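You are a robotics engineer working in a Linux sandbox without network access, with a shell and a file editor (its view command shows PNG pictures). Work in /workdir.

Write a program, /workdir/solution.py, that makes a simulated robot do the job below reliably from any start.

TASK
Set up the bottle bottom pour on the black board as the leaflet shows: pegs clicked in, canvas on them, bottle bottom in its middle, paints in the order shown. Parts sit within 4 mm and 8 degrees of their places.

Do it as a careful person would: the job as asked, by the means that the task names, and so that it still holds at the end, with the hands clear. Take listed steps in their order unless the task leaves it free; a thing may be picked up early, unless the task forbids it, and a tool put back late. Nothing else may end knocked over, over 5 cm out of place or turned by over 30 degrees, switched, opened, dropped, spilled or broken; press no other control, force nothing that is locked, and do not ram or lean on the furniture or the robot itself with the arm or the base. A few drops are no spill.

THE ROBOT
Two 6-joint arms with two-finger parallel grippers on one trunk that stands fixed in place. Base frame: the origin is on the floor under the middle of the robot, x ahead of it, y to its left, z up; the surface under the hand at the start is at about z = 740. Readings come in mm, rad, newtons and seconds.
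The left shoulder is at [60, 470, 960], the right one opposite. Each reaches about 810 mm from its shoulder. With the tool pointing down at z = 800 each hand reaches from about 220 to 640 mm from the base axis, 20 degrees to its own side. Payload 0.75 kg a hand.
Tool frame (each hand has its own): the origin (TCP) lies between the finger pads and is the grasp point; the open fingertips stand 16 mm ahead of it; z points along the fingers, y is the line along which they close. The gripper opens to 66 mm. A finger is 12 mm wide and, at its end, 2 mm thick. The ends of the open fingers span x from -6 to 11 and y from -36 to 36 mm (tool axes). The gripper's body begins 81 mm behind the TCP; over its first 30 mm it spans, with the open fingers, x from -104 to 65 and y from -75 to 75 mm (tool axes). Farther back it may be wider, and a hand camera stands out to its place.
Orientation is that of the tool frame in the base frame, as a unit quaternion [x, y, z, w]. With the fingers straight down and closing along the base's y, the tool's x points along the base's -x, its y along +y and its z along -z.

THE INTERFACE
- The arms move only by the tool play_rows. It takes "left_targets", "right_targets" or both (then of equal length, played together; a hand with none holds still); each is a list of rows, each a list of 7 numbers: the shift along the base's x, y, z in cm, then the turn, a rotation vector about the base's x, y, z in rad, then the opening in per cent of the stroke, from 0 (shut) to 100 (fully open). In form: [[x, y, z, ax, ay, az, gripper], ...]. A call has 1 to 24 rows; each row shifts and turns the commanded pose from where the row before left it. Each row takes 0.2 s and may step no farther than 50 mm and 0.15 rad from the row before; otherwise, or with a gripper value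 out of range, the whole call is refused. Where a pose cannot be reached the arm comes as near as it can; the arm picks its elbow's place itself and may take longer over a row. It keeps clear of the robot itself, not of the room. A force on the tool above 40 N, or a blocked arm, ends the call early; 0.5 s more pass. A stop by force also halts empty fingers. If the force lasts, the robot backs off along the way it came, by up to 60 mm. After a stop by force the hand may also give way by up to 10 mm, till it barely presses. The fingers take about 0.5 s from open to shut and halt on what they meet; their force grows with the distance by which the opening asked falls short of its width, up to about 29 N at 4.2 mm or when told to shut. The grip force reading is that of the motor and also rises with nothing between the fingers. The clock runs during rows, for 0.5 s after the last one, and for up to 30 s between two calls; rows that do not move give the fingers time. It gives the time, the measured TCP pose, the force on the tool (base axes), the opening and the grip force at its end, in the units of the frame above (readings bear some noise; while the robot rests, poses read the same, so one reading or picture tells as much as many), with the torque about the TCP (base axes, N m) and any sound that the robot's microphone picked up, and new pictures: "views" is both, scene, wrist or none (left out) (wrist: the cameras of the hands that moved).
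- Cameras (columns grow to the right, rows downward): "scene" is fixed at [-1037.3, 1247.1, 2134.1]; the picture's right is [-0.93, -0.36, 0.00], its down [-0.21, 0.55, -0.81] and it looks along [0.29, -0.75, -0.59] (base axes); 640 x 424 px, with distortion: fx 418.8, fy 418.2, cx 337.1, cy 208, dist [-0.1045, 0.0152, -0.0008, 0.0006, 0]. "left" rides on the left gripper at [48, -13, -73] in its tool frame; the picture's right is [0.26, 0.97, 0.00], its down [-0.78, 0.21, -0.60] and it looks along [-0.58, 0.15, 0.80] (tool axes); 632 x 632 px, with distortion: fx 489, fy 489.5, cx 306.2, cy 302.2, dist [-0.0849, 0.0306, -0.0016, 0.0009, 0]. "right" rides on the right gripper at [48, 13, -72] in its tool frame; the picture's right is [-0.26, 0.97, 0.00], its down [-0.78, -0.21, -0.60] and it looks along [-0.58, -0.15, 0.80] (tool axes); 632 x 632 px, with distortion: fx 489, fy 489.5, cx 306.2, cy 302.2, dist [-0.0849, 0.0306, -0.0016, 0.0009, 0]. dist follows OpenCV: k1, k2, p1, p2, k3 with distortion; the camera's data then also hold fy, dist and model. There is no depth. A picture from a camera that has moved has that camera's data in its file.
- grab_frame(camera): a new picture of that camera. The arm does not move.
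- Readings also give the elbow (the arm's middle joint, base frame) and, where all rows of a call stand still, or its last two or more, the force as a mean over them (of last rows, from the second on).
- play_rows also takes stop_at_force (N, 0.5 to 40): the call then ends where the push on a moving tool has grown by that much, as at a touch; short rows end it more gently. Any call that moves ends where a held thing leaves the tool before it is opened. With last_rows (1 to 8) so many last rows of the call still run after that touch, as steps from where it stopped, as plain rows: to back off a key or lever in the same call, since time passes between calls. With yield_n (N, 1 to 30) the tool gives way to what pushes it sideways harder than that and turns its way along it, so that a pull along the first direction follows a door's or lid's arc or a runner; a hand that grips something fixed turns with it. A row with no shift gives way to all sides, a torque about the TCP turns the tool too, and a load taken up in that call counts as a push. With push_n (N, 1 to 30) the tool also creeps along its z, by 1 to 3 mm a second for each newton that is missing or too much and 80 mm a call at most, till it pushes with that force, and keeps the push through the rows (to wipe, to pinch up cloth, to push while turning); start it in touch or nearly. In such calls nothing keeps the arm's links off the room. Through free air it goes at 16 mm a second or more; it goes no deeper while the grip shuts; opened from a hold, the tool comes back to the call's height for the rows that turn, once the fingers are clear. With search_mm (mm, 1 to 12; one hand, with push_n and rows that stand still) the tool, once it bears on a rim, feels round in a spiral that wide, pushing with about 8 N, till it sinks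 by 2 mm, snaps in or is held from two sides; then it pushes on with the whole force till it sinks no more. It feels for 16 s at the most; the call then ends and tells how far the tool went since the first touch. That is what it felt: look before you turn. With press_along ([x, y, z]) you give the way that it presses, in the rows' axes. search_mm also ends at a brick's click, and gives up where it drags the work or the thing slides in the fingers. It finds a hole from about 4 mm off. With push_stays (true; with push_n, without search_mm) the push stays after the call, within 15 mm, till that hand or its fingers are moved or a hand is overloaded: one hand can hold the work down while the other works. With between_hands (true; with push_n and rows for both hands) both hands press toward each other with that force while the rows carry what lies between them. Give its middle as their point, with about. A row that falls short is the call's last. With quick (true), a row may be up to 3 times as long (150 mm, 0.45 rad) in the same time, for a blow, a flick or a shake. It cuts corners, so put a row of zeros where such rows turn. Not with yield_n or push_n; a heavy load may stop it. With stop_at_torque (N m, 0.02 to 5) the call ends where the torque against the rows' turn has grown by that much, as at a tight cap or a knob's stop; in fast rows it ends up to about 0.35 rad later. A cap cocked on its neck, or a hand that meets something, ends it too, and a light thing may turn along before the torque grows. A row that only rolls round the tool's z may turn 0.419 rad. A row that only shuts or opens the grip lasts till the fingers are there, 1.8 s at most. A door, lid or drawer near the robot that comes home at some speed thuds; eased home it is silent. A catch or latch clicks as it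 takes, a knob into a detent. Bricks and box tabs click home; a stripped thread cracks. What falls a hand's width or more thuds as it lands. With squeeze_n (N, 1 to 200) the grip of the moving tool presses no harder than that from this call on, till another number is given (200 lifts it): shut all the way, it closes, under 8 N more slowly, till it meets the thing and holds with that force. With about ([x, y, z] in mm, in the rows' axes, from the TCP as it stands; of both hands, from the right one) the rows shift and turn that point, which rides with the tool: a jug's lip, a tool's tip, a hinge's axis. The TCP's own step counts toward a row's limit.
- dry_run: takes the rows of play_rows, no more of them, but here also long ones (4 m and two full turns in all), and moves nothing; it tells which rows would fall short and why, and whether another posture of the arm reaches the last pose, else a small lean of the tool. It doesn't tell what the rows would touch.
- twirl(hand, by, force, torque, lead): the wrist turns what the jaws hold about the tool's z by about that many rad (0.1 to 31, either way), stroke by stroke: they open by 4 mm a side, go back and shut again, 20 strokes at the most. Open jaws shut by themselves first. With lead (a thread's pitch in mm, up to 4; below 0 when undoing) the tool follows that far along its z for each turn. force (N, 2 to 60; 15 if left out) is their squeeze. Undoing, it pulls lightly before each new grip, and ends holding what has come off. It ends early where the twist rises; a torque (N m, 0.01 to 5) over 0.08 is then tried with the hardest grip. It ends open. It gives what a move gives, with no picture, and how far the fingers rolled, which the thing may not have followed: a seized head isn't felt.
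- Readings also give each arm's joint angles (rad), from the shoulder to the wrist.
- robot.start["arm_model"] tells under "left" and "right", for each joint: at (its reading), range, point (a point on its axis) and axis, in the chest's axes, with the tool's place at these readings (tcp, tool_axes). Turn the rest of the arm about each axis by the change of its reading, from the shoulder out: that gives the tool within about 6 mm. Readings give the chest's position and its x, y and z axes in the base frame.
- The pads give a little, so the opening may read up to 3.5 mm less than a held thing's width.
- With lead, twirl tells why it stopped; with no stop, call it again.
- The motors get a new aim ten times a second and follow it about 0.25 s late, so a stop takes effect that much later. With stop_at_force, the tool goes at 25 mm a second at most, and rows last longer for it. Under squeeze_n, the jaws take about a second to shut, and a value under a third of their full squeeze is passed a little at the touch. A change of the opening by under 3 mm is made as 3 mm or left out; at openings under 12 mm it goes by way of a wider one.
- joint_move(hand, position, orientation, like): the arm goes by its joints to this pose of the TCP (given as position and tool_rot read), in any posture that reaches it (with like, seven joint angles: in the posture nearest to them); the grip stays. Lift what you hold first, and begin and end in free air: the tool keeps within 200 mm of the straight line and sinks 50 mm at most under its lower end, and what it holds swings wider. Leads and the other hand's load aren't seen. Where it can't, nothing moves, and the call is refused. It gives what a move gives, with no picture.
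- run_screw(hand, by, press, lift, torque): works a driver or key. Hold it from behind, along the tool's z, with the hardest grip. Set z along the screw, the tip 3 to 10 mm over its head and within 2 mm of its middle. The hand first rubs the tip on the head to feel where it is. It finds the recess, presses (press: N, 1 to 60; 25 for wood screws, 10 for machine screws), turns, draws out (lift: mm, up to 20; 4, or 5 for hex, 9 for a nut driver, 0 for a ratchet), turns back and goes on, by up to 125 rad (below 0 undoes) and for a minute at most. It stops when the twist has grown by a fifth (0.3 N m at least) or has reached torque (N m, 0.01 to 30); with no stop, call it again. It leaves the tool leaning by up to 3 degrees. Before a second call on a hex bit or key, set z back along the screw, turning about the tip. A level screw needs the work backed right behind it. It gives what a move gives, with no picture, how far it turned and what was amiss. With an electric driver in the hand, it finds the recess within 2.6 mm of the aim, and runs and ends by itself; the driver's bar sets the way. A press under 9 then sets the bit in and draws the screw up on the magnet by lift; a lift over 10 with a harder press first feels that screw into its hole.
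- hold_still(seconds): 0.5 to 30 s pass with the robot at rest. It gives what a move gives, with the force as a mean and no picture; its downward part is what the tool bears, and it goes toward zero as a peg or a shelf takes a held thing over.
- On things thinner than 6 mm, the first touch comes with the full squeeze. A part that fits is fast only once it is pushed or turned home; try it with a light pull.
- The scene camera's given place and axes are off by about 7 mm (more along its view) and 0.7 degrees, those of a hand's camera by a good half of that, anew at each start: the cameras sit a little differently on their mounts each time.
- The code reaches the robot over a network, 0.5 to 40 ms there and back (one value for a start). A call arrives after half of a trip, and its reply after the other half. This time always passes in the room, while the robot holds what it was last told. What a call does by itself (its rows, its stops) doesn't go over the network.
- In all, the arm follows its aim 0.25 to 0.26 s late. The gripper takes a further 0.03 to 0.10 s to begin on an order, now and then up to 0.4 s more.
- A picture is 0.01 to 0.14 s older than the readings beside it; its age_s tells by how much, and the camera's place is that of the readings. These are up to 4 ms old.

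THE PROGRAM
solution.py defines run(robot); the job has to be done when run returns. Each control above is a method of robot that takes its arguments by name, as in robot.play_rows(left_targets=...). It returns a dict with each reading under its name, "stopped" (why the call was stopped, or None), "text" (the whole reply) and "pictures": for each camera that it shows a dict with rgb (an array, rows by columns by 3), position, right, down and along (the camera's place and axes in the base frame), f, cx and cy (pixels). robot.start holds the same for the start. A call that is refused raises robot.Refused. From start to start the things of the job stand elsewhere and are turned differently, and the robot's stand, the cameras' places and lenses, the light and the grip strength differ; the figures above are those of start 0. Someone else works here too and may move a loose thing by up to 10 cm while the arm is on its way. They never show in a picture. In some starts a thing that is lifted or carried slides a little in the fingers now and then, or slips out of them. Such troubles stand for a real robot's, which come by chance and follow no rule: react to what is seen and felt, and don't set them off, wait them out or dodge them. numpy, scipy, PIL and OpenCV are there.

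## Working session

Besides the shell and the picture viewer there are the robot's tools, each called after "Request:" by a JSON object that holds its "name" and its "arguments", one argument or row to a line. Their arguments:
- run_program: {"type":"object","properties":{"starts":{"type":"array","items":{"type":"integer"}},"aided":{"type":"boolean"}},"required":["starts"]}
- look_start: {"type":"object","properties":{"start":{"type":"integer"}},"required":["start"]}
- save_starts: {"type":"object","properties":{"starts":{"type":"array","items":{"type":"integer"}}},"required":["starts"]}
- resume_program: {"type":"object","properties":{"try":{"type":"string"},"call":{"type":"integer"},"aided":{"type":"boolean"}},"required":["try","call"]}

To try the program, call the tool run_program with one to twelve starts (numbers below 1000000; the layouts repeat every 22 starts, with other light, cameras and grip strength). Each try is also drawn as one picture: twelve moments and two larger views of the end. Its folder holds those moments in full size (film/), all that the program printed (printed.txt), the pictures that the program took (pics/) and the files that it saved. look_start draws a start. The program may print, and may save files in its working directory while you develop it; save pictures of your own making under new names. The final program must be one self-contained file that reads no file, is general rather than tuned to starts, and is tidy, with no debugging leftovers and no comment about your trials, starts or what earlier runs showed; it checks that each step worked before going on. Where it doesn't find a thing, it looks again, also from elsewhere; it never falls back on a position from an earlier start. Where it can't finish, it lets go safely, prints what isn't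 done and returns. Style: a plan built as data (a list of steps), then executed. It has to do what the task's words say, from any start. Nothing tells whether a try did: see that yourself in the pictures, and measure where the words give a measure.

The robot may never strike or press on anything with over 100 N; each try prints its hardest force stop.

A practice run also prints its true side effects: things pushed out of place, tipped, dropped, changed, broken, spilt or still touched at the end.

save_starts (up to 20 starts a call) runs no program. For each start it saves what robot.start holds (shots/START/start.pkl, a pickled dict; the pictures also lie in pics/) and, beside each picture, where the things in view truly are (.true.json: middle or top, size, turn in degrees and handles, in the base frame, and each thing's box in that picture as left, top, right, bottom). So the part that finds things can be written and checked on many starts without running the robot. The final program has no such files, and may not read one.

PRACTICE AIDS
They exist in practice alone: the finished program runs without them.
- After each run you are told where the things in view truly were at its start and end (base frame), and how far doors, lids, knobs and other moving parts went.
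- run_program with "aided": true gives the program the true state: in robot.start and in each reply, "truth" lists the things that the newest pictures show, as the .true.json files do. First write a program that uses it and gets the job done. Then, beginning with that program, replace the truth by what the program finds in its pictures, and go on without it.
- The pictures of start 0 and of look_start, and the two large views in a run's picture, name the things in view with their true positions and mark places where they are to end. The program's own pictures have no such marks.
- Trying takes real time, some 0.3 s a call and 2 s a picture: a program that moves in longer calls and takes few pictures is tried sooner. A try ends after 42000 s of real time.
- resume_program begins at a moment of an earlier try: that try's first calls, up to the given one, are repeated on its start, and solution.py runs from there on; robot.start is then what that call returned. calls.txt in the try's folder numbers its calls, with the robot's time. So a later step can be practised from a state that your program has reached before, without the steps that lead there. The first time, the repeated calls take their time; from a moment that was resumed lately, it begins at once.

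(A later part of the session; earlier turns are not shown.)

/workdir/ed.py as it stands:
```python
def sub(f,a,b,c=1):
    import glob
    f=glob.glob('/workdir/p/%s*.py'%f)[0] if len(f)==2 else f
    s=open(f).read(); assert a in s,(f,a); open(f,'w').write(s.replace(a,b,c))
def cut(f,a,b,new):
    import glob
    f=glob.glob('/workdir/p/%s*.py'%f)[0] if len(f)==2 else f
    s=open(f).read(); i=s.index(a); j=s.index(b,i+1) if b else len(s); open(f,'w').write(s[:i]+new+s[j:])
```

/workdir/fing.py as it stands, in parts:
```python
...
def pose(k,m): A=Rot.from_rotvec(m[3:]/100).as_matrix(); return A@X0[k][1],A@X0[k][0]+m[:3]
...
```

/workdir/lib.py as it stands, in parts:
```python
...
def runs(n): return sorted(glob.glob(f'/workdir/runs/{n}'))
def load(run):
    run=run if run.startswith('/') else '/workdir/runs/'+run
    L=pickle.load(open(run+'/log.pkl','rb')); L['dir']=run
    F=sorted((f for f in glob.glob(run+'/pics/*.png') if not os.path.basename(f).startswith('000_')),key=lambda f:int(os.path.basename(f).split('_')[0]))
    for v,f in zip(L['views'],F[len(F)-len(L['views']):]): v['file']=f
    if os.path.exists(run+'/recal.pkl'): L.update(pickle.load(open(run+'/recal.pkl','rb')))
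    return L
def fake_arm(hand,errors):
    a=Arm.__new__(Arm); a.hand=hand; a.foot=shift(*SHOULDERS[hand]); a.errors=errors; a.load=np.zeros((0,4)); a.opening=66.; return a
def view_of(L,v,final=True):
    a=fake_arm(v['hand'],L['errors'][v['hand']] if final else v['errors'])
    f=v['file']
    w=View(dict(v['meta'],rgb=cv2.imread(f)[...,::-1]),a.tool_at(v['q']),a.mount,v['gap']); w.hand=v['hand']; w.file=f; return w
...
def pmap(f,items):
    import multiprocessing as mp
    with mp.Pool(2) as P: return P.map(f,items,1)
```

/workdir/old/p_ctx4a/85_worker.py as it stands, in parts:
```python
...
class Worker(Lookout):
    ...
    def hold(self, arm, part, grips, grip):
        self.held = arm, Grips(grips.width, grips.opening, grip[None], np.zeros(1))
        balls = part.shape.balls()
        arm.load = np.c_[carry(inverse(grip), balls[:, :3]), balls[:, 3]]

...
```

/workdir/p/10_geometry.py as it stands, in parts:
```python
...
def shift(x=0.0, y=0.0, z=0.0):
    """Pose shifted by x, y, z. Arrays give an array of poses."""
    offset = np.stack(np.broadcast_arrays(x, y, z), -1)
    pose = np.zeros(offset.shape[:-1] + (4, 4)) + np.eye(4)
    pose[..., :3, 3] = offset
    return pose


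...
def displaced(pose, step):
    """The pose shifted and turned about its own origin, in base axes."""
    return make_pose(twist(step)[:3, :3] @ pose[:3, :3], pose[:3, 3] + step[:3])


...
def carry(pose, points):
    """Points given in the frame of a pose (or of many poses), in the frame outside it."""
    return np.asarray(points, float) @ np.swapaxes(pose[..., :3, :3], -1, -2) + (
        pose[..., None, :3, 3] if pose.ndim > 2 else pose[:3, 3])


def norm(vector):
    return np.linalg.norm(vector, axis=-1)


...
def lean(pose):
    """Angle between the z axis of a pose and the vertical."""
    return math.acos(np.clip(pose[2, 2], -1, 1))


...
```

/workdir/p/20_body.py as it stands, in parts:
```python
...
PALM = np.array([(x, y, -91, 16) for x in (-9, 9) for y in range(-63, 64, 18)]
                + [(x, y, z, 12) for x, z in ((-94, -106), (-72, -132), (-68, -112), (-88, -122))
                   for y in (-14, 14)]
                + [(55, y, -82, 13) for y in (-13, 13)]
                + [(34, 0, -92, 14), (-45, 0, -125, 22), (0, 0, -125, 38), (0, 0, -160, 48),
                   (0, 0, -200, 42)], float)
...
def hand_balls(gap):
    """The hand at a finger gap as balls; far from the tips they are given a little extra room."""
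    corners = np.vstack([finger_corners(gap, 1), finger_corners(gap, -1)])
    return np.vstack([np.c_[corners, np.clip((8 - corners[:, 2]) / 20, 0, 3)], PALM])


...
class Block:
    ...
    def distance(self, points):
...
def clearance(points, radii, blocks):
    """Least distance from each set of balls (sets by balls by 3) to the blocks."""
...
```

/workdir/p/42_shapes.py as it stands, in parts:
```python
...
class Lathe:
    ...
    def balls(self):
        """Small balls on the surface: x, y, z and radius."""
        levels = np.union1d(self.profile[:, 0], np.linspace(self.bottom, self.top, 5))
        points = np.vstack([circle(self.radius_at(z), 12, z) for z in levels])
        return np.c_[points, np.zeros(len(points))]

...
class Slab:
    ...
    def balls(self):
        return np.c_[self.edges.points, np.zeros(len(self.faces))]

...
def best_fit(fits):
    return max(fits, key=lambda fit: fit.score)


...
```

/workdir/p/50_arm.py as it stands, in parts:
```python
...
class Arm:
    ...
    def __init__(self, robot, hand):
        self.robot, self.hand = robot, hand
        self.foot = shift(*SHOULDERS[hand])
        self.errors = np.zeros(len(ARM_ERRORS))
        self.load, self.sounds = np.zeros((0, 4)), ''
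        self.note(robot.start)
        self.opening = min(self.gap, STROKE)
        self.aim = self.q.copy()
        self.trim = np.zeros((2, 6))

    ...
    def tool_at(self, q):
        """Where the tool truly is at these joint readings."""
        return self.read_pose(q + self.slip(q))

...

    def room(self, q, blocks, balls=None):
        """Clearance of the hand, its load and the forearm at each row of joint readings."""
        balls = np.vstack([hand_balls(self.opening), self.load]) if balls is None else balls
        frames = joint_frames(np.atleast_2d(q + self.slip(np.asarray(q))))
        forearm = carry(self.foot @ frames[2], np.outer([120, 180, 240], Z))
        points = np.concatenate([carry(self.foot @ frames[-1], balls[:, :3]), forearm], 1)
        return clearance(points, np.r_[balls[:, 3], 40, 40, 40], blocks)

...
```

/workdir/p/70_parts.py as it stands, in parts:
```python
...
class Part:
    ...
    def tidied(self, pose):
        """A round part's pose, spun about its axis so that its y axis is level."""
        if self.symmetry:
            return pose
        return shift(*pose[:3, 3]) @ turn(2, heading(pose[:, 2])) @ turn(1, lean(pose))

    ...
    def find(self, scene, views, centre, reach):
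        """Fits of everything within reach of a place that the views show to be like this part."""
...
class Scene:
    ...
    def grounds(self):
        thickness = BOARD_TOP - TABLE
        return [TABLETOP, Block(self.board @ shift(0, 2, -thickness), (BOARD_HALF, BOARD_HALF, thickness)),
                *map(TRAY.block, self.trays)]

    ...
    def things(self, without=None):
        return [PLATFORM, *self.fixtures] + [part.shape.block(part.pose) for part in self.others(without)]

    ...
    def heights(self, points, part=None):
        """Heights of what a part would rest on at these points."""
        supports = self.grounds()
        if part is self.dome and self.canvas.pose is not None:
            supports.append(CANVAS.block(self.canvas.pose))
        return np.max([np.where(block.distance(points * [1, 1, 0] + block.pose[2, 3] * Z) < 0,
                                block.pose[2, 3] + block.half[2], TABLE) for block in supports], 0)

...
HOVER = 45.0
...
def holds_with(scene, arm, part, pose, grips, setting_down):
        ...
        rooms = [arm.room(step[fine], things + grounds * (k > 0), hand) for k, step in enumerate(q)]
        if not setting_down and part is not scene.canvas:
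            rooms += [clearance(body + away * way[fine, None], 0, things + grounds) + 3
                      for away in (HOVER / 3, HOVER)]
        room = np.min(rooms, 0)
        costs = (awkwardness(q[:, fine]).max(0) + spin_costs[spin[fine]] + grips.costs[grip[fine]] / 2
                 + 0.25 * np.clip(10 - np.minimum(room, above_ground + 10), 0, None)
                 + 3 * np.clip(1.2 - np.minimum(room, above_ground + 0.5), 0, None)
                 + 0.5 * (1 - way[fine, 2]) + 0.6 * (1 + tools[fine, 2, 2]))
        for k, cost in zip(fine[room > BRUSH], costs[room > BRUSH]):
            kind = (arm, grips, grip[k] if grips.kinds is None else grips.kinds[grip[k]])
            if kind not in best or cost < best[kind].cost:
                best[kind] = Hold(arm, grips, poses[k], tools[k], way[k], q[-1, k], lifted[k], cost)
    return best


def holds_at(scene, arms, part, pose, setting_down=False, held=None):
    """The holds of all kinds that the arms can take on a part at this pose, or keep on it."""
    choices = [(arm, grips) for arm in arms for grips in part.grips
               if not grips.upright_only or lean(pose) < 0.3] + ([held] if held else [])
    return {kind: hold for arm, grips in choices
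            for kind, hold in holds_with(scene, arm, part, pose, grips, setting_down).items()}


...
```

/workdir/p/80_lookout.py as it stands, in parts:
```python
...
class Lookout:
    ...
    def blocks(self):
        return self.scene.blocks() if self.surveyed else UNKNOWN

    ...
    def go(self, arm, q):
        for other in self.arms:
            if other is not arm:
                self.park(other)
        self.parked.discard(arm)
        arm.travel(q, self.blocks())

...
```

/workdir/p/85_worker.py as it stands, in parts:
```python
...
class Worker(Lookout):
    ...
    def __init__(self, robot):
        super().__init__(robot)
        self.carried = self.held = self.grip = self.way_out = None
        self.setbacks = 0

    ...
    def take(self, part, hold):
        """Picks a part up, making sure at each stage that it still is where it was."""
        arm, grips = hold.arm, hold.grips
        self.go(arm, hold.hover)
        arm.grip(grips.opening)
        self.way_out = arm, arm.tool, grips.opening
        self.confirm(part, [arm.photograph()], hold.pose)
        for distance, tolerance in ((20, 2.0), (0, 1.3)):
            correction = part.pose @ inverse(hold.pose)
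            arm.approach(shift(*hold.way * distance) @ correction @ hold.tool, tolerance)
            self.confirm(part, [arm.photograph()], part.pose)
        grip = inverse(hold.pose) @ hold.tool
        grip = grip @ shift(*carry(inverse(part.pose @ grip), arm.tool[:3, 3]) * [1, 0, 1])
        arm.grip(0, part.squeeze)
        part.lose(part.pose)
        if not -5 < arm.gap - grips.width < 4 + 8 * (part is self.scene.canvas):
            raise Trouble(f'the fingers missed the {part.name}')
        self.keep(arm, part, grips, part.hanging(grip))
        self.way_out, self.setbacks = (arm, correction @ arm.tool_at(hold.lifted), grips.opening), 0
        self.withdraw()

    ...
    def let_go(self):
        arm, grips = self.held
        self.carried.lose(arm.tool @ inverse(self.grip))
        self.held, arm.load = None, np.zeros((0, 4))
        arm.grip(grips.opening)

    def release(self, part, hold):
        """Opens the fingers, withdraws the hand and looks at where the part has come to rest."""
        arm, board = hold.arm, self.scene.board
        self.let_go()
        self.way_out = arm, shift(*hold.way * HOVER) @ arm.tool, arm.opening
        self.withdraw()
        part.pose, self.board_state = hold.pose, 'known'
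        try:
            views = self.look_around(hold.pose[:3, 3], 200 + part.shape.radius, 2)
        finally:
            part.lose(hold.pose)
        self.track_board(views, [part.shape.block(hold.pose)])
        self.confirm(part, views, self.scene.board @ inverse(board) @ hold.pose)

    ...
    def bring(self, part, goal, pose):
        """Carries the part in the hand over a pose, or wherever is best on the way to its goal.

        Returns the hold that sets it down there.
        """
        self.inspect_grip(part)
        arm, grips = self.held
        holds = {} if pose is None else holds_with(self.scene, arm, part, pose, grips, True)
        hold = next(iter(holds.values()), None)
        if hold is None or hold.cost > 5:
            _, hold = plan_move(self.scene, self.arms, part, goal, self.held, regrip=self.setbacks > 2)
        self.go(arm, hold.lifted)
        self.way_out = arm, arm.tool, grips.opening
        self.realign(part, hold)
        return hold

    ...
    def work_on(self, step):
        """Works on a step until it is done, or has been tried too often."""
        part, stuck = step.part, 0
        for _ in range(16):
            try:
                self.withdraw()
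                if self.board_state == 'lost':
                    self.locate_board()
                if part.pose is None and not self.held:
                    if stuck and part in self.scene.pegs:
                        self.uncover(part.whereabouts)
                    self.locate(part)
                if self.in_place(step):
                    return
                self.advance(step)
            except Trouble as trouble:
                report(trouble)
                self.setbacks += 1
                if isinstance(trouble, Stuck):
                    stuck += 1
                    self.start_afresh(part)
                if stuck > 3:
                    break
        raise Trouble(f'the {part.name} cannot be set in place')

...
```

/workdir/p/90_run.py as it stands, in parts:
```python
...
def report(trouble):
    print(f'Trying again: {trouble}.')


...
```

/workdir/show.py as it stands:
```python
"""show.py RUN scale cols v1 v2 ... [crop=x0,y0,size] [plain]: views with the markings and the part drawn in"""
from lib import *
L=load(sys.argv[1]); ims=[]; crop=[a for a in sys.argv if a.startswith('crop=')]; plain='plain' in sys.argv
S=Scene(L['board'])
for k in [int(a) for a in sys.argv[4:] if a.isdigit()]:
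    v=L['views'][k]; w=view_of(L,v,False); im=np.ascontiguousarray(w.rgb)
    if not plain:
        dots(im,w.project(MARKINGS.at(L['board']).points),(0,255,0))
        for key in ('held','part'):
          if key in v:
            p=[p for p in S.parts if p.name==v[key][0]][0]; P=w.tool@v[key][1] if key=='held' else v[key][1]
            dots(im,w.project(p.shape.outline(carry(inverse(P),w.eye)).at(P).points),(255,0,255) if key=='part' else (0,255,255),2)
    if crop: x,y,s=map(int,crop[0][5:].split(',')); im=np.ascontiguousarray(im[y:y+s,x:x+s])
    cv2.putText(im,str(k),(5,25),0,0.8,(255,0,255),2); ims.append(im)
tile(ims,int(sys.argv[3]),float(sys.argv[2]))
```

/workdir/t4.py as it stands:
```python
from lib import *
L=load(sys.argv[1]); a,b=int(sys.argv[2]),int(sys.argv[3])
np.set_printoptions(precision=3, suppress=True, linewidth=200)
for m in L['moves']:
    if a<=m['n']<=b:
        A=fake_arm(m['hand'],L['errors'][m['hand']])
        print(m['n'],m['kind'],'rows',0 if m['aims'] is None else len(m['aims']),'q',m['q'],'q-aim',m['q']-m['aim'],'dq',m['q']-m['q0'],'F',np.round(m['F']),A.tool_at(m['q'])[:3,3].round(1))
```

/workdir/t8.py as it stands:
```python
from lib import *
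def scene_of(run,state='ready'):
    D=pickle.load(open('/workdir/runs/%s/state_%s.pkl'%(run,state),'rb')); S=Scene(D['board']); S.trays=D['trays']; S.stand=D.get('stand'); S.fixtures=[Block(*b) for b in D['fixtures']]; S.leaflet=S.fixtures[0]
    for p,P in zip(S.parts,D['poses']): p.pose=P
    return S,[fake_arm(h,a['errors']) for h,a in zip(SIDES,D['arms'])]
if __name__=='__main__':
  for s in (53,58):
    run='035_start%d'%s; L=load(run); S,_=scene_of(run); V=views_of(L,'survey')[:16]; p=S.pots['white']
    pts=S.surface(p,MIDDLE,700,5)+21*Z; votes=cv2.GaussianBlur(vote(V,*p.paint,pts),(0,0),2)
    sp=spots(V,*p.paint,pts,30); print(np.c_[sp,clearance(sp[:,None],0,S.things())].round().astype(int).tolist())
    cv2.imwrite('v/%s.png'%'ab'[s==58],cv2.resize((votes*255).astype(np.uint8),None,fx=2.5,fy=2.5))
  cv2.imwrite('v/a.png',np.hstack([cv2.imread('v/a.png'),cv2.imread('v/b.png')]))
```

```bash
cd /workdir && python show.py 036_start64 0.7 3 79 80 81 plain && cat > t15.py <<'EOF'
from t8 import *
S,A=scene_of('036_start64','peg_3'); L=load('036_start64'); p=S.pegs[3]
print([ (t['centre'],t['yaw'],t['tilt']) for t in L['views'][81]['truth'] if 'peg' in t['name']], S.leaflet.pose[:3,3], S.canvas.pose[:3,3])
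F=p.find(S,[view_of(L,L['views'][k]) for k in (80,81)],p.pose[:3,3],100); P=p.tidied(best_fit(F).pose); print(P); p.pose=P
def best(): 
    H=holds_at(S,A,p,P); return [(h.grips.width,round(180-np.degrees(lean(h.tool))),round(h.cost,1)) for h in sorted(H.values(),key=lambda h:h.cost)[:3]]
print('as is',best()); C=S.canvas.pose
for d in ((55,0),(-55,0),(0,55),(0,-55)): S.canvas.pose=shift(*d)@C; print(d,best())
S.canvas.pose=None; print('no canvas',best()); S.canvas.pose=C
F=S.fixtures; S.fixtures=F[1:]; print('no leaflet',best())
EOF
python t15.py
```

```text
[([434.0, -12.0, 767.0], 86.0, 0), ([558.0, 112.0, 768.0], -115.0, 0), ([747.0, 302.0, 750.0], -147.0, 90), ([558.0, -12.0, 768.0], -155.0, 2)] [903.76 100.25 843.34] [595.73 352.9  787.78]
[[  0.02   0.84   0.54 745.51]
 [ -0.03   0.54  -0.84 305.26]
 [ -1.     0.     0.03 749.03]
 [  0.     0.     0.     1.  ]]
as is []
(55, 0) []
(-55, 0) [(8, 37, np.float64(6.0)), (19, 37, np.float64(6.8)), (19, 33, np.float64(7.4))]
(0, 55) [(8, 34, np.float64(6.0)), (8, 34, np.float64(11.0)), (8, 34, np.float64(14.0))]
(0, -55) []
no canvas [(8, 34, np.float64(4.9)), (8, 37, np.float64(5.2)), (8, 34, np.float64(5.5))]
no leaflet []
```

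View /workdir/v/a.png

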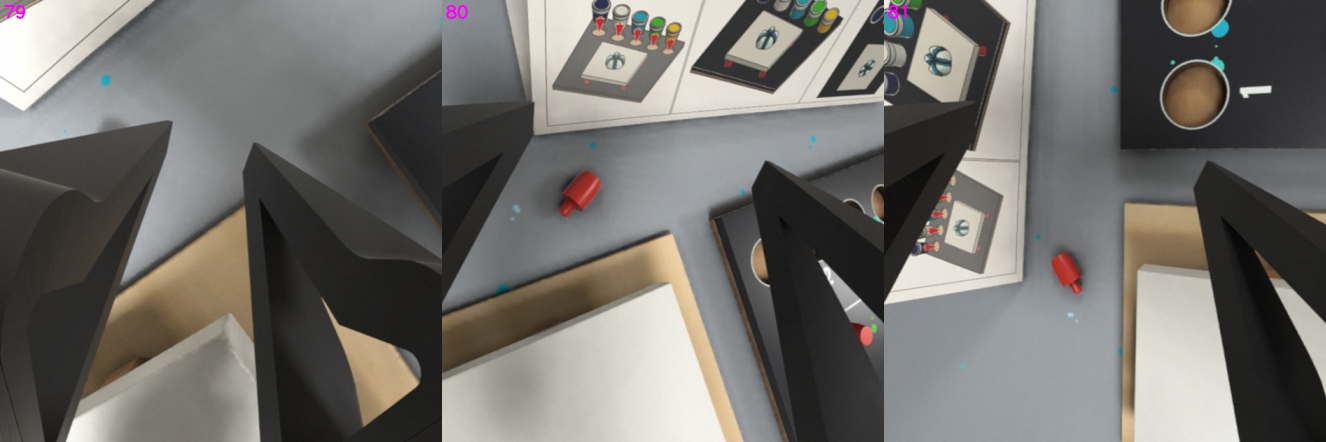

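```bash
cd /workdir && cat > t16.py <<'EOF'
"""Monte Carlo: parts moved by 3-10 cm; which cannot be taken, and what would help"""
from t8 import *
def one(run):
    run=os.path.basename(run); S,A=scene_of(run); rng=np.random.default_rng(int(run[-2:])); out=[]; n=0
    if S.canvas.pose is None: return 0,[]
    order=S.pegs+[S.canvas,S.dome]+[S.pots[p] for p in('navy','white','turquoise','green','yellow')]
    for p in order:
        if p is not S.canvas and p.pose is not None:
            P0=p.pose; k=0; low=P0[2,3]-S.heights(P0[:3,3])
            for _ in range(40):
                a=rng.uniform(0,6.3); d=rng.uniform(40,100); P=displaced(P0,np.array([d*np.cos(a),d*np.sin(a),0,0,0,rng.normal()*0.3]))
                P[2,3]=S.heights(P[:3,3])+low; pts=carry(P,p.shape.balls()[:,:3])
                if np.ptp(S.heights(pts))>1 or clearance(pts[None],0,S.things(p))[0]<6 or S.heights(P[:3,3])>760: continue
                k+=1; n+=1; p.pose=P; H=holds_at(S,A,p,p.tidied(P))
                if not H: out.append((run,p.name,P))
                if k==4: break
        if p is not S.canvas: p.pose=None
    return n,out
if __name__=='__main__':
    R=pmap(one,runs('035_*')+runs('036_*')[:10]); bad=sum([r[1] for r in R],[]); print(sum(r[0] for r in R),len(bad)); pickle.dump(bad,open('bad.pkl','wb'))
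    for r,n,P in bad: print(r[-2:],n,P[:3,3].round(),round(np.degrees(lean(P))))
EOF
(time timeout 570 python t16.py) 2>&1 | tail -50
```

```text
real	9m30.013s
user	0m0.578s
sys	0m0.078s
```

```bash
cd /workdir && for s in 70 68 66; do echo "--- $s"; grep -B2 -A1 -E '^!!.*(in the way)' runs/036_start$s/dev.txt | cut -c1-130; done | head -64
```

```text
--- 70
  v176 in hand [0.1 0.1 -0.2 | 0.0 -0.0 0.0] 52/57 (slid 40/59) gap 40.2
  #984 approach err [2.3 -0.6 6.5 | 0.3 0.3 -0.4]
!! something is in the way of the right hand
  v177 in hand [-0.1 -0.1 0.2 | 0.0 0.0 0.0] 48/57 (slid 48/57) gap 40.2
--
  v179 in hand [-0.2 0.1 -0.0 | -0.1 -0.2 -0.2] 51/58 (slid 47/57) gap 40.2
  #996 approach err [2.5 -1.0 6.3 | 0.2 0.5 -0.5]
!! something is in the way of the right hand
  v180 in hand [0.3 -0.1 -0.1 | 0.1 0.1 0.1] 51/58 (slid 47/58) gap 40.2
--
  v182 in hand [-0.3 0.1 -0.0 | -0.0 -0.4 -0.0] 52/58 (slid 39/56) gap 40.2
  #1009 approach err [2.7 -1.2 7.2 | 0.4 0.7 -0.9]
!! something is in the way of the right hand
  v183 in hand [0.3 -0.1 0.0 | 0.0 0.4 0.1] 43/58 (slid 43/58) gap 40.2
--
  v193 in hand [0.1 0.1 -0.3 | -0.2 -0.0 -0.2] 52/58 (slid 34/51) gap 39.8
  #1064 approach err [2.3 -0.0 8.3 | 0.3 0.1 -0.4]
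!! something is in the way of the right hand
  v194 in hand [0.4 -0.0 -0.2 | 0.1 -0.5 0.1] 47/57 (slid 47/57) gap 39.8
--
  v204 in hand [0.1 0.1 -0.1 | -0.1 0.1 -0.1] 54/58 (slid 39/58) gap 39.8
  #1117 approach err [2.3 -0.7 7.2 | 0.3 0.2 -0.4]
!! something is in the way of the right hand
  v205 in hand [0.3 -0.0 -0.2 | 0.1 0.1 0.1] 49/58 (slid 49/58) gap 39.8
--
  v207 in hand [-0.3 -0.0 0.1 | -0.0 -0.3 -0.0] 53/58 (slid 53/58) gap 39.8
  #1131 approach err [1.7 0.2 6.8 | 0.1 -0.1 -0.2]
!! something is in the way of the right hand
  v208 in hand [0.3 -0.0 -0.1 | 0.0 -0.0 0.1] 49/58 (slid 49/58) gap 39.8
--
  v210 in hand [-0.0 0.1 -0.1 | -0.1 -0.1 -0.1] 52/58 (slid 39/57) gap 39.8
  #1146 approach err [2.3 1.0 8.2 | 0.4 -0.0 -0.4]
!! something is in the way of the right hand
  v211 in hand [0.1 0.1 0.2 | -0.0 0.3 -0.1] 49/58 (slid 50/58) gap 39.8
--- 68
  v46 confirm  [-0.3 -0.2 -0.5 | 0.2 0.1 0.0] 46/46
  #239 approach err [2.3 -1.1 6.9 | -0.5 -0.7 -0.5]
!! something is in the way of the left hand
 plan peg 1 left g35 tilt 1 cost 3.0 -> left g35 tilt 0 cost 1.0 [376.   0. 770.]
--
  v48 confirm  [-0.0 -0.0 -0.5 | 0.1 0.0 -0.0] 46/46
  #253 approach err [1.7 -1.7 6.9 | -0.4 -0.5 0.6]
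!! something is in the way of the left hand
 plan peg 1 left g35 tilt 1 cost 3.1 -> left g35 tilt 0 cost 1.0 [376.   0. 770.]
--- 66
  v123 in hand [-0.1 -0.0 0.1 | -0.0 -0.5 0.0] 20/27 (slid 25/29) gap 40.4
  #695 approach err [0.5 3.7 8.2 | 0.7 -0.5 0.0]
!! something is in the way of the right hand
  v124 in hand [0.2 -0.5 0.2 | 0.3 -0.2 -0.3] 18/26 (slid 24/28) gap 40.2
```

```bash
cd /workdir && sed -i 's/if k==4: break/if k==3: break/' t16.py && (OMP_NUM_THREADS=1 OPENBLAS_NUM_THREADS=1 nohup python t16.py > t16.out 2>&1 &) ; awk '/checkpoint turq/,0' runs/036_start70/dev.txt | grep -v -E 'REFUSED|in the way|approach err' | cut -c1-120 | head -60 | grep -E 'plan|confirm.*/1[0-9][0-9]|locat|check|shut|board'; python show.py 036_start70 0.6 4 175 176 177 193 194 207 208 213
```

```text
== checkpoint turquoise paint call 915
 plan green paint right g42 tilt 22 cost 0.2 -> right g42 tilt 22 cost 0.2 [ 400. -192.  761.]
  #929 shut gap 40.4
  v169 confirm  [0.7 -1.3 -1.0 | -0.0 -0.2 1.4] 96/101
 plan green paint right g42 tilt 25 cost 1.1 -> right g42 tilt 58 cost 0.6 GOAL
  #968 shut gap 40.2
 plan green paint held -> right g42 tilt 59 cost 0.4 GOAL
 plan green paint held -> right g42 tilt 59 cost 0.4 GOAL
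 plan green paint held -> right g42 tilt 24 cost 0.3 [ 400. -192.  761.]
  v186 confirm  [-0.0 1.2 -0.7 | -0.4 0.0 -0.3] 95/121
 plan green paint right g42 tilt 25 cost 1.6 -> right g42 tilt 58 cost 0.6 GOAL
  #1049 shut gap 39.8
 plan green paint held -> right g42 tilt 24 cost 0.1 [ 400. -192.  761.]
  v197 confirm  [-0.9 0.3 -1.2 | -0.6 0.0 -0.3] 101/121
 plan green paint right g42 tilt 26 cost 1.3 -> right g42 tilt 58 cost 0.6 GOAL
  #1102 shut gap 39.8
 plan green paint held -> right g42 tilt 58 cost 0.4 GOAL
 plan green paint held -> right g42 tilt 58 cost 0.4 GOAL
```

View /workdir/v/a.png

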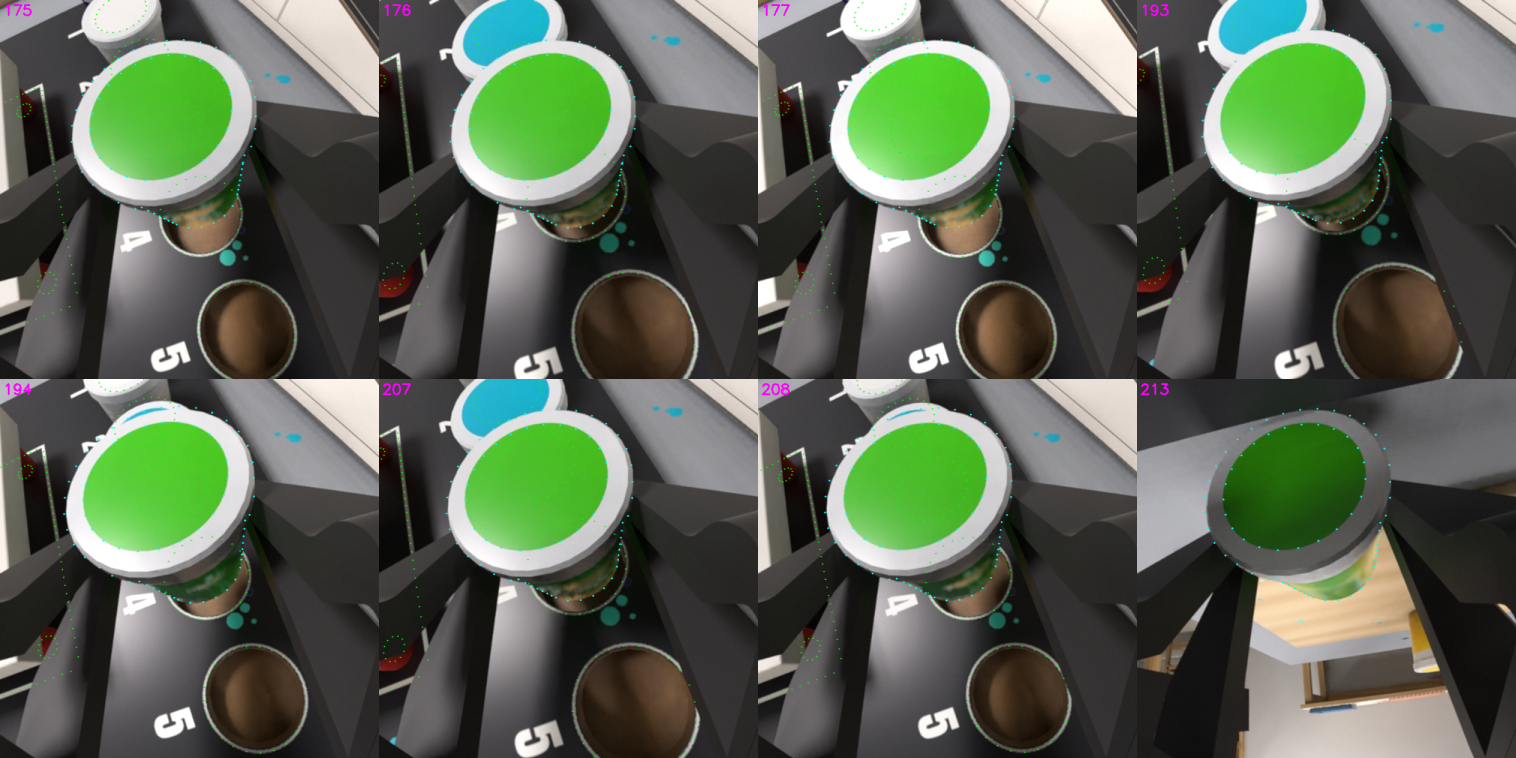

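```bash
cd /workdir && cat > t17.py <<'EOF'
from t8 import *
import re
np.set_printoptions(precision=1)
def show(run,state,calls):
    S,A=scene_of(run,state); L=load(run); A={a.hand:a for a in A}
    for n in calls:
        ms=[m for m in L['moves'] if m['n']<n and m['kind']=='play']; m=ms[-1]; a=A[m['hand']]; T=a.tool_at(m['q']); r=[l[2] for l in L['log'] if l[3]==m['n']][0]
        hb=hand_balls(r[m['hand']+'_finger_gap']); P=carry(T,hb[:,:3]); B=S.blocks(); D=np.array([b.distance(P)-hb[:,3] for b in B]); o=''
        for j in np.argsort(D.min(1))[:3]: i=D[j].argmin(); o+=' | blk%d %s ball %s d %.1f'%(j,np.round(B[j].pose[:3,3]),hb[i],D[j,i])
        print(n,T[:3,3],'x',T[:3,0].round(2).tolist(),'F',r[m['hand']+'_force'],'M',r[m['hand']+'_wrist_torque'],o)
show('036_start70','turquoise_paint',[984,1064,1146]); show('036_start66','bottle_bottom',[695]); show('036_start68','ready',[239,253])
EOF
python t17.py; python t4.py 036_start70 980 984 | cut -c1-220; grep -E 'plan|shut' runs/036_start70/dev.txt | tail -7;  grep -B8 -A8 'in the way' runs/036_start66/dev.txt | grep plan; sed -n 12,40p runs/036_start68/dev.txt | grep -E 'plan|shut'
```

```text
984 [552.5 -81.4 786. ] x [0.13, 0.5, 0.86] F [-17.2, -12.4, 15.7] M [-2.32, 0.41, -0.81]  | blk0 [500.   0. 540.] ball [ -94.  -14. -106.   12.] d 7.9 | blk2 [ 455. -349.  744.] ball [ -94.   14. -106.   12.] d 9.9 | blk1 [454. -13. 740.] ball [ -2.  -22.6  16.    0. ] d 14.9
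1064 [552.  -81.7 784.6] x [0.17, 0.5, 0.85] F [-21.0, -13.5, 17.2] M [-2.53, 0.48, -0.99]  | blk0 [500.   0. 540.] ball [ -94.   14. -106.   12.] d 7.8 | blk2 [ 455. -349.  744.] ball [ -94.   14. -106.   12.] d 9.6 | blk1 [454. -13. 740.] ball [-2.  22.4 16.   0. ] d 12.7
1146 [551.5 -81.5 785.6] x [0.15, 0.5, 0.85] F [-17.5, -12.7, 16.9] M [-2.25, 0.45, -0.64]  | blk0 [500.   0. 540.] ball [ -94.   14. -106.   12.] d 8.2 | blk2 [ 455. -349.  744.] ball [ -94.   14. -106.   12.] d 9.9 | blk1 [454. -13. 740.] ball [-2.  22.4 16.   0. ] d 14.3
695 [536.   73.  791.2] x [-0.33, -0.61, -0.72] F [-12.4, -12.3, 9.9] M [-0.33, 0.13, 0.15]  | blk13 [384. -45. 794.] ball [ 55.  13. -82.  13.] d 8.3 | blk1 [434. -45. 740.] ball [ 8.  22.6 16.   0. ] d 13.1 | blk10 [445.  17. 769.] ball [ 55.  13. -82.  13.] d 24.4
239 [297.9 248.2 777.5] x [0.94, 0.34, 0.01] F [-7.7, 6.1, 22.5] M [-0.11, -0.18, -0.11]  | blk9 [298. 251. 758.] ball [ -2. -21.  16.   0.] d 0.8 | blk8 [325. 252. 750.] ball [ 8.  23.5 16.   0. ] d 1.1 | blk3 [437. 262. 744.] ball [-2.  23.5 16.   0. ] d 13.0
253 [297.8 247.4 777.6] x [0.93, 0.36, 0.0] F [-2.6, 3.8, 28.6] M [-0.16, -0.11, -0.01]  | blk9 [298. 251. 758.] ball [ -2.  -20.6  16.    0. ] d -0.4 | blk8 [325. 252. 750.] ball [ 8.  23.1 16.   0. ] d 1.1 | blk3 [437. 262. 744.] ball [-2.  23.1 16.   0. ] d 13.1
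981 play rows 3 q [0.498 0.933 1.354 1.457 0.703 1.08 ] q-aim [ 0.001  0.009  0.011 -0.004 -0.003  0.001] dq [-0.     0.017 -0.006  0.013 -0.    -0.02 ] F [-10.  -6.   5.] [550.9 -80.7 790.9]
982 play rows 3 q [0.498 0.944 1.354 1.466 0.703 1.066] q-aim [ 0.001  0.006  0.011 -0.009 -0.003  0.005] dq [-0.     0.011 -0.     0.009 -0.    -0.014] F [-9. -5.  5.] [550.1 -81.3 785.1]
983 play rows 3 q [0.496 0.947 1.349 1.477 0.703 1.065] q-aim [-0.007 -0.005  0.013 -0.012 -0.003  0.023] dq [-0.002  0.003 -0.005  0.011  0.    -0.001] F [-17. -12.  16.] [552.5 -81.4 786. ]
 plan green paint held -> right g42 tilt 58 cost 0.4 GOAL
 plan green paint held -> right g42 tilt 58 cost 0.4 GOAL
 plan green paint held -> right g42 tilt 25 cost 0.1 [ 400. -192.  761.]
 plan green paint right g42 tilt 23 cost 1.6 -> right g42 tilt 58 cost 0.6 GOAL
  #1187 shut gap 40.5
 plan yellow paint right g47 tilt 10 cost 0.0 -> right g47 tilt 10 cost 0.1 GOAL
  #1228 shut gap 44.9
 plan navy paint held -> right g42 tilt 45 cost 2.8 GOAL
 plan navy paint held -> right g42 tilt 58 cost 5.9 GOAL
 plan peg 1 left g35 tilt 2 cost 3.1 -> left g35 tilt 0 cost 1.0 [376.   0. 770.]
 plan peg 1 left g35 tilt 1 cost 3.0 -> left g35 tilt 0 cost 1.0 [376.   0. 770.]
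 plan peg 1 left g35 tilt 1 cost 3.1 -> left g35 tilt 0 cost 1.0 [376.   0. 770.]
  #268 shut gap 33.8
 plan peg 1 left g19 tilt 31 cost 0.2 -> left g19 tilt 58 cost 1.5 GOAL
  #307 shut gap 17.4
```

```bash
cd /workdir && cat > t18.py <<'EOF'
from t8 import *
np.set_printoptions(precision=1)
rows=[]
for run in runs('035_*')+runs('036_*')+runs('032_*'):
    run=os.path.basename(run); S,A=scene_of(run); L=load(run); A={a.hand:a for a in A}; R={l[3]:l[2] for l in L['log']}; G=S.grounds(); best={}
    for m in L['moves']:
        if m['kind']!='play' or m['n'] not in R: continue
        T=A[m['hand']].tool_at(m['q'])
        if T[2,0]<0.5: continue
        P=carry(T,PALM[16:24,:3]); d=[(b.distance(P)-12).min() for b in G]; c=carry(T,[(-104,-21,-81),(-104,21,-81)]); e=[b.distance(c).min() for b in G]
        if min(d)<14:
            k=(m['n']//25,m['hand'])
            if k not in best or min(d)<best[k][0]: best[k]=(min(d),run[-2:],m['n'],int(np.argmin(d)),d[0],min(d[1:]),e[0],min(e[1:]),np.degrees(np.arcsin(T[2,0])),T[2,1],norm(R[m['n']][m['hand']+'_wrist_torque']))
    rows+=best.values()
for r in sorted(rows)[:32]: print('d %.1f run %s #%d blk%d table %.1f boards %.1f | corner table %.1f boards %.1f | tilt %.0f yz %.2f M %.2f'%r)
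EOF
python t18.py; cat t16.out
```

```text
d 0.6 run 57 #348 blk0 table 0.6 boards 10.6 | corner table -8.6 boards 22.6 | tilt 60 yz 0.00 M 3.83
d 0.7 run 48 #445 blk0 table 0.7 boards 11.0 | corner table -9.5 boards 37.7 | tilt 58 yz 0.05 M 3.43
d 0.8 run 70 #410 blk0 table 0.8 boards 36.4 | corner table -9.0 boards 36.1 | tilt 59 yz 0.03 M 3.39
d 1.1 run 57 #351 blk0 table 1.1 boards 11.0 | corner table -8.1 boards 22.7 | tilt 60 yz 0.00 M 0.18
d 1.3 run 63 #230 blk1 table 22.3 boards 1.3 | corner table 8.4 boards -12.6 | tilt 43 yz 0.17 M 0.32
d 2.9 run 59 #344 blk1 table 23.9 boards 2.9 | corner table 12.0 boards -9.0 | tilt 49 yz 0.00 M 0.22
d 5.0 run 67 #371 blk1 table 25.7 boards 5.0 | corner table 12.0 boards 1.6 | tilt 39 yz 0.01 M 0.24
d 5.1 run 53 #459 blk0 table 5.1 boards 37.5 | corner table -5.2 boards 35.7 | tilt 56 yz -0.00 M 0.68
d 5.6 run 80 #482 blk0 table 5.6 boards 9.0 | corner table -4.2 boards 14.4 | tilt 58 yz 0.02 M 0.46
d 5.7 run 58 #418 blk0 table 5.7 boards 9.1 | corner table -4.0 boards 13.3 | tilt 58 yz 0.01 M 0.36
d 6.0 run 58 #472 blk0 table 6.0 boards 79.6 | corner table -6.3 boards 85.4 | tilt 47 yz 0.00 M 0.11
d 7.0 run 62 #417 blk1 table 17.7 boards 7.0 | corner table 6.1 boards 3.5 | tilt 51 yz -0.01 M 0.21
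d 7.2 run 60 #496 blk0 table 7.2 boards 15.1 | corner table -3.5 boards 11.2 | tilt 54 yz 0.00 M 0.07
d 7.2 run 57 #782 blk0 table 7.2 boards 180.9 | corner table -4.7 boards 190.1 | tilt 49 yz 0.00 M 0.10
d 7.3 run 60 #406 blk0 table 7.3 boards 41.2 | corner table -3.4 boards 42.4 | tilt 55 yz 0.01 M 0.09
d 7.8 run 64 #380 blk0 table 7.8 boards 92.4 | corner table -4.7 boards 99.6 | tilt 47 yz -0.00 M 0.36
d 7.8 run 69 #527 blk3 table 12.6 boards 7.8 | corner table 1.4 boards 4.9 | tilt 53 yz 0.01 M 0.34
d 7.8 run 70 #1063 blk0 table 7.8 boards 9.6 | corner table -2.0 boards 28.4 | tilt 58 yz -0.03 M 2.76
d 7.9 run 70 #983 blk0 table 7.9 boards 9.9 | corner table -1.6 boards 28.1 | tilt 59 yz 0.00 M 2.49
d 8.0 run 52 #377 blk0 table 8.0 boards 8.3 | corner table -1.5 boards 13.7 | tilt 59 yz 0.01 M 2.71
d 8.0 run 70 #1130 blk0 table 8.0 boards 8.7 | corner table -1.6 boards 29.8 | tilt 58 yz -0.01 M 2.45
d 8.1 run 70 #1115 blk2 table 8.2 boards 8.1 | corner table -1.7 boards 29.9 | tilt 58 yz -0.02 M 1.59
d 8.2 run 70 #1008 blk0 table 8.2 boards 9.9 | corner table -1.2 boards 27.9 | tilt 59 yz -0.00 M 2.98
d 8.9 run 52 #374 blk3 table 10.1 boards 8.9 | corner table 0.6 boards 14.9 | tilt 59 yz -0.00 M 0.34
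d 8.9 run 75 #502 blk1 table 14.0 boards 8.9 | corner table 2.7 boards 5.5 | tilt 52 yz 0.02 M 0.18
d 10.2 run 63 #723 blk0 table 10.2 boards 182.8 | corner table -2.0 boards 192.0 | tilt 48 yz 0.00 M 0.32
d 10.2 run 63 #392 blk0 table 10.2 boards 105.1 | corner table -3.4 boards 103.7 | tilt 44 yz 0.17 M 0.09
d 10.3 run 75 #727 blk0 table 10.3 boards 188.0 | corner table -1.8 boards 197.0 | tilt 48 yz -0.00 M 0.34
d 10.3 run 61 #841 blk0 table 10.3 boards 168.0 | corner table -1.9 boards 176.6 | tilt 48 yz -0.01 M 0.06
d 10.5 run 60 #1045 blk0 table 10.5 boards 190.4 | corner table -1.7 boards 199.6 | tilt 48 yz -0.01 M 0.13
d 11.1 run 70 #885 blk2 table 19.6 boards 11.1 | corner table 6.9 boards -1.7 | tilt 45 yz 0.00 M 0.19
d 12.1 run 65 #686 blk0 table 12.1 boards 177.9 | corner table -0.3 boards 187.4 | tilt 47 yz -0.01 M 0.23
```

```bash
cd /workdir && python - <<'EOF'
from ed import *
cut('20','                + [(x, y, z, 12) for x, z in','                + [(55','''                + [(x, y, z, 16) for x, z in ((-94, -106), (-102, -123), (-76, -132), (-66, -116))
                   for y in (-12, 12)]
''')
sub('50',"self.load, self.sounds = np.zeros((0, 4)), ''","self.load, self.sounds, self.failures = np.zeros((0, 4)), '', []")
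sub('50','''    def room(self, q''','''    def discouragement(self, tools):
        """For each tool pose, how often the arm has failed at one much like it."""
        return sum((norm((tools - failed)[:, :3, 3]) < 15)
                   * np.exp(-4 * ((tools - failed)[:, :3, :3] ** 2).sum((1, 2)))
                   for failed in self.failures)

    def room(self, q''')
sub('70','''                 + 0.5 * (1 - way[fine, 2]) + 0.6 * (1 + tools[fine, 2, 2]))''','''                 + 0.5 * (1 - way[fine, 2]) + 0.6 * (1 + tools[fine, 2, 2])
                 + 1.5 * arm.discouragement(tools[fine]))''')
sub('85','self.carried = self.held = self.grip = self.way_out = None','self.carried = self.held = self.grip = self.way_out = self.attempt = None')
sub('85','''        arm, grips = hold.arm, hold.grips
        self.go(arm, hold.hover)''','''        arm, grips, self.attempt = hold.arm, hold.grips, hold
        self.go(arm, hold.hover)''')
sub('85','''        self.go(arm, hold.lifted)
''','''        self.attempt = hold
        self.go(arm, hold.lifted)
''')
sub('85','''        self.let_go()
        self.way_out = arm, shift(*hold.way * HOVER) @ arm.tool, arm.opening
''','''        self.let_go()
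        self.way_out, self.attempt = (arm, shift(*hold.way * HOVER) @ arm.tool, arm.opening), None
''')
sub('85','''                report(trouble)
                self.setbacks += 1
''','''                report(trouble)
                if self.attempt:
                    self.attempt.arm.failures.append(self.attempt.tool)
                self.setbacks, self.attempt = self.setbacks + 1, None
''')
sub('lib.py','a.opening=66.;','a.opening=66.; a.failures=[];')
EOF
sed -i 's/-12).min() for b in G/-16).min() for b in G/; s/\[:32\]/[:14]/' t18.py; python t18.py; cat t16.out
```

```text
d -6.9 run 48 #445 blk3 table -3.2 boards -6.9 | corner table -9.5 boards 37.7 | tilt 58 yz 0.05 M 3.43
d -5.5 run 57 #348 blk3 table -3.4 boards -5.5 | corner table -8.6 boards 22.6 | tilt 60 yz 0.00 M 3.83
d -5.3 run 57 #351 blk3 table -2.9 boards -5.3 | corner table -8.1 boards 22.7 | tilt 60 yz 0.00 M 0.18
d -4.1 run 58 #417 blk3 table 1.9 boards -4.1 | corner table -3.8 boards 13.8 | tilt 58 yz 0.01 M 2.63
d -3.8 run 80 #481 blk3 table 1.7 boards -3.8 | corner table -4.0 boards 14.4 | tilt 59 yz 0.02 M 3.99
d -3.2 run 70 #410 blk0 table -3.2 boards 36.6 | corner table -9.0 boards 36.1 | tilt 59 yz 0.03 M 3.39
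d -2.8 run 52 #377 blk3 table 4.0 boards -2.8 | corner table -1.5 boards 13.7 | tilt 59 yz 0.01 M 2.71
d -2.6 run 70 #995 blk2 table 3.9 boards -2.6 | corner table -1.6 boards 28.2 | tilt 59 yz 0.00 M 2.79
d -2.5 run 70 #1063 blk2 table 3.9 boards -2.5 | corner table -2.0 boards 28.4 | tilt 58 yz -0.03 M 2.76
d -2.4 run 63 #230 blk1 table 18.6 boards -2.4 | corner table 8.4 boards -12.6 | tilt 43 yz 0.17 M 0.32
d -2.4 run 70 #1008 blk2 table 4.2 boards -2.4 | corner table -1.2 boards 27.9 | tilt 59 yz -0.00 M 2.98
d -2.4 run 70 #1130 blk2 table 4.1 boards -2.4 | corner table -1.6 boards 29.8 | tilt 58 yz -0.01 M 2.45
d -2.1 run 70 #1115 blk2 table 4.2 boards -2.1 | corner table -1.7 boards 29.9 | tilt 58 yz -0.02 M 1.59
d -1.1 run 59 #344 blk1 table 19.9 boards -1.1 | corner table 12.0 boards -9.0 | tilt 49 yz 0.00 M 0.22
```

```bash
cd /workdir && for s in 62 75; do echo "--- $s"; grep -B3 -A2 -E '^!!.*(straight)' runs/036_start$s/dev.txt | cut -c1-130; done; for s in 61 63 69 80 66 70; do echo "--- $s";  grep -B1 -A1 -E '^!!.*peg . is not' runs/036_start$s/dev.txt | grep -v '^!!' | grep -v '^--' | cut -c1-90; done
```

```text
--- 62
  v71 confirm  [-0.0 0.6 -0.1 | 2.2 0.8 1.6] 46/46
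  v72 confirm  [0.8 -0.3 -0.6 | -0.3 -0.1 -0.2] 45/45
  #364 approach err [-5.5 -1.9 11.9 | 0.3 0.1 0.5]
!! the left arm has no straight way
 plan peg 3 left g19 tilt 22 cost 5.6 -> left g19 tilt 10 cost 2.1 [424.   0. 771.]
  v73 confirm  [-1.0 0.4 -0.2 | -0.1 -0.0 -0.2] 45/45
--- 75
  v45 confirm  [-0.0 0.1 -0.4 | -0.9 -0.0 0.9] 41/49
  v46 confirm  [0.1 -0.0 -0.1 | -3.4 -0.1 1.5] 39/49
  #233 approach err [1.0 -0.2 13.4 | 2.4 -0.3 -1.0]
!! the left arm has no straight way
 plan peg 1 left g35 tilt 6 cost 3.1 -> left g35 tilt 0 cost 0.5 [340.   0. 770.]
  v47 confirm  [0.1 0.6 -0.1 | 6.1 0.2 -2.4] 47/47
  #241 approach err [-0.9 3.5 25.2 | -5.9 -0.2 2.4]
!! the left arm has no straight way
 plan peg 1 left g35 tilt 1 cost 2.6 -> left g35 tilt 0 cost 0.5 [340.   0. 770.]
  v48 confirm  [-0.1 -0.3 -0.1 | -0.6 -0.0 0.4] 45/50
--- 61
  v83 confirm FAIL [-1.9 1.3 -0.2 | -4.0 6.9 -5.3] 17/93
  v86 located [343.6  -8.6 770.7] lean 91
--- 63
  v72 confirm FAIL [-0.5 0.0 -0.5 | 0.6 2.8 0.2] 28/49
  v74 located [492.1 414.2 750.1] lean 93
--- 69
  v51 confirm FAIL [-4.9 2.1 0.2 | 0.2 -0.1 1.0] 16/91
  v54 located [349.1   6.5 770.6] lean 89
  v79 confirm FAIL [-1.8 2.1 -0.5 | -2.4 3.6 -3.9] 22/41
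  v81 located [396.7 275.4 758.6] lean 90
  v91 confirm FAIL [0.3 -0.0 -0.6 | -0.6 -1.1 -1.0] 25/47
  v93 located [332.  373.4 749.6] lean 89
--- 80
  v61 confirm FAIL [0.0 0.0 0.0 | 0.0 0.0 0.0] 0/46
  v63 located [649.6 337.  749.7] lean 88
--- 66
  v60 confirm FAIL [0.3 6.7 -0.2 | -0.0 -3.7 5.0] 9/92
  v63 located [327.9 102.  770.6] lean 91
--- 70
  v85 confirm FAIL [-0.7 -9.5 0.1 | 0.0 -0.7 -5.2] 46/92
  v88 located [375.2 157.5 749.6] lean 91
```

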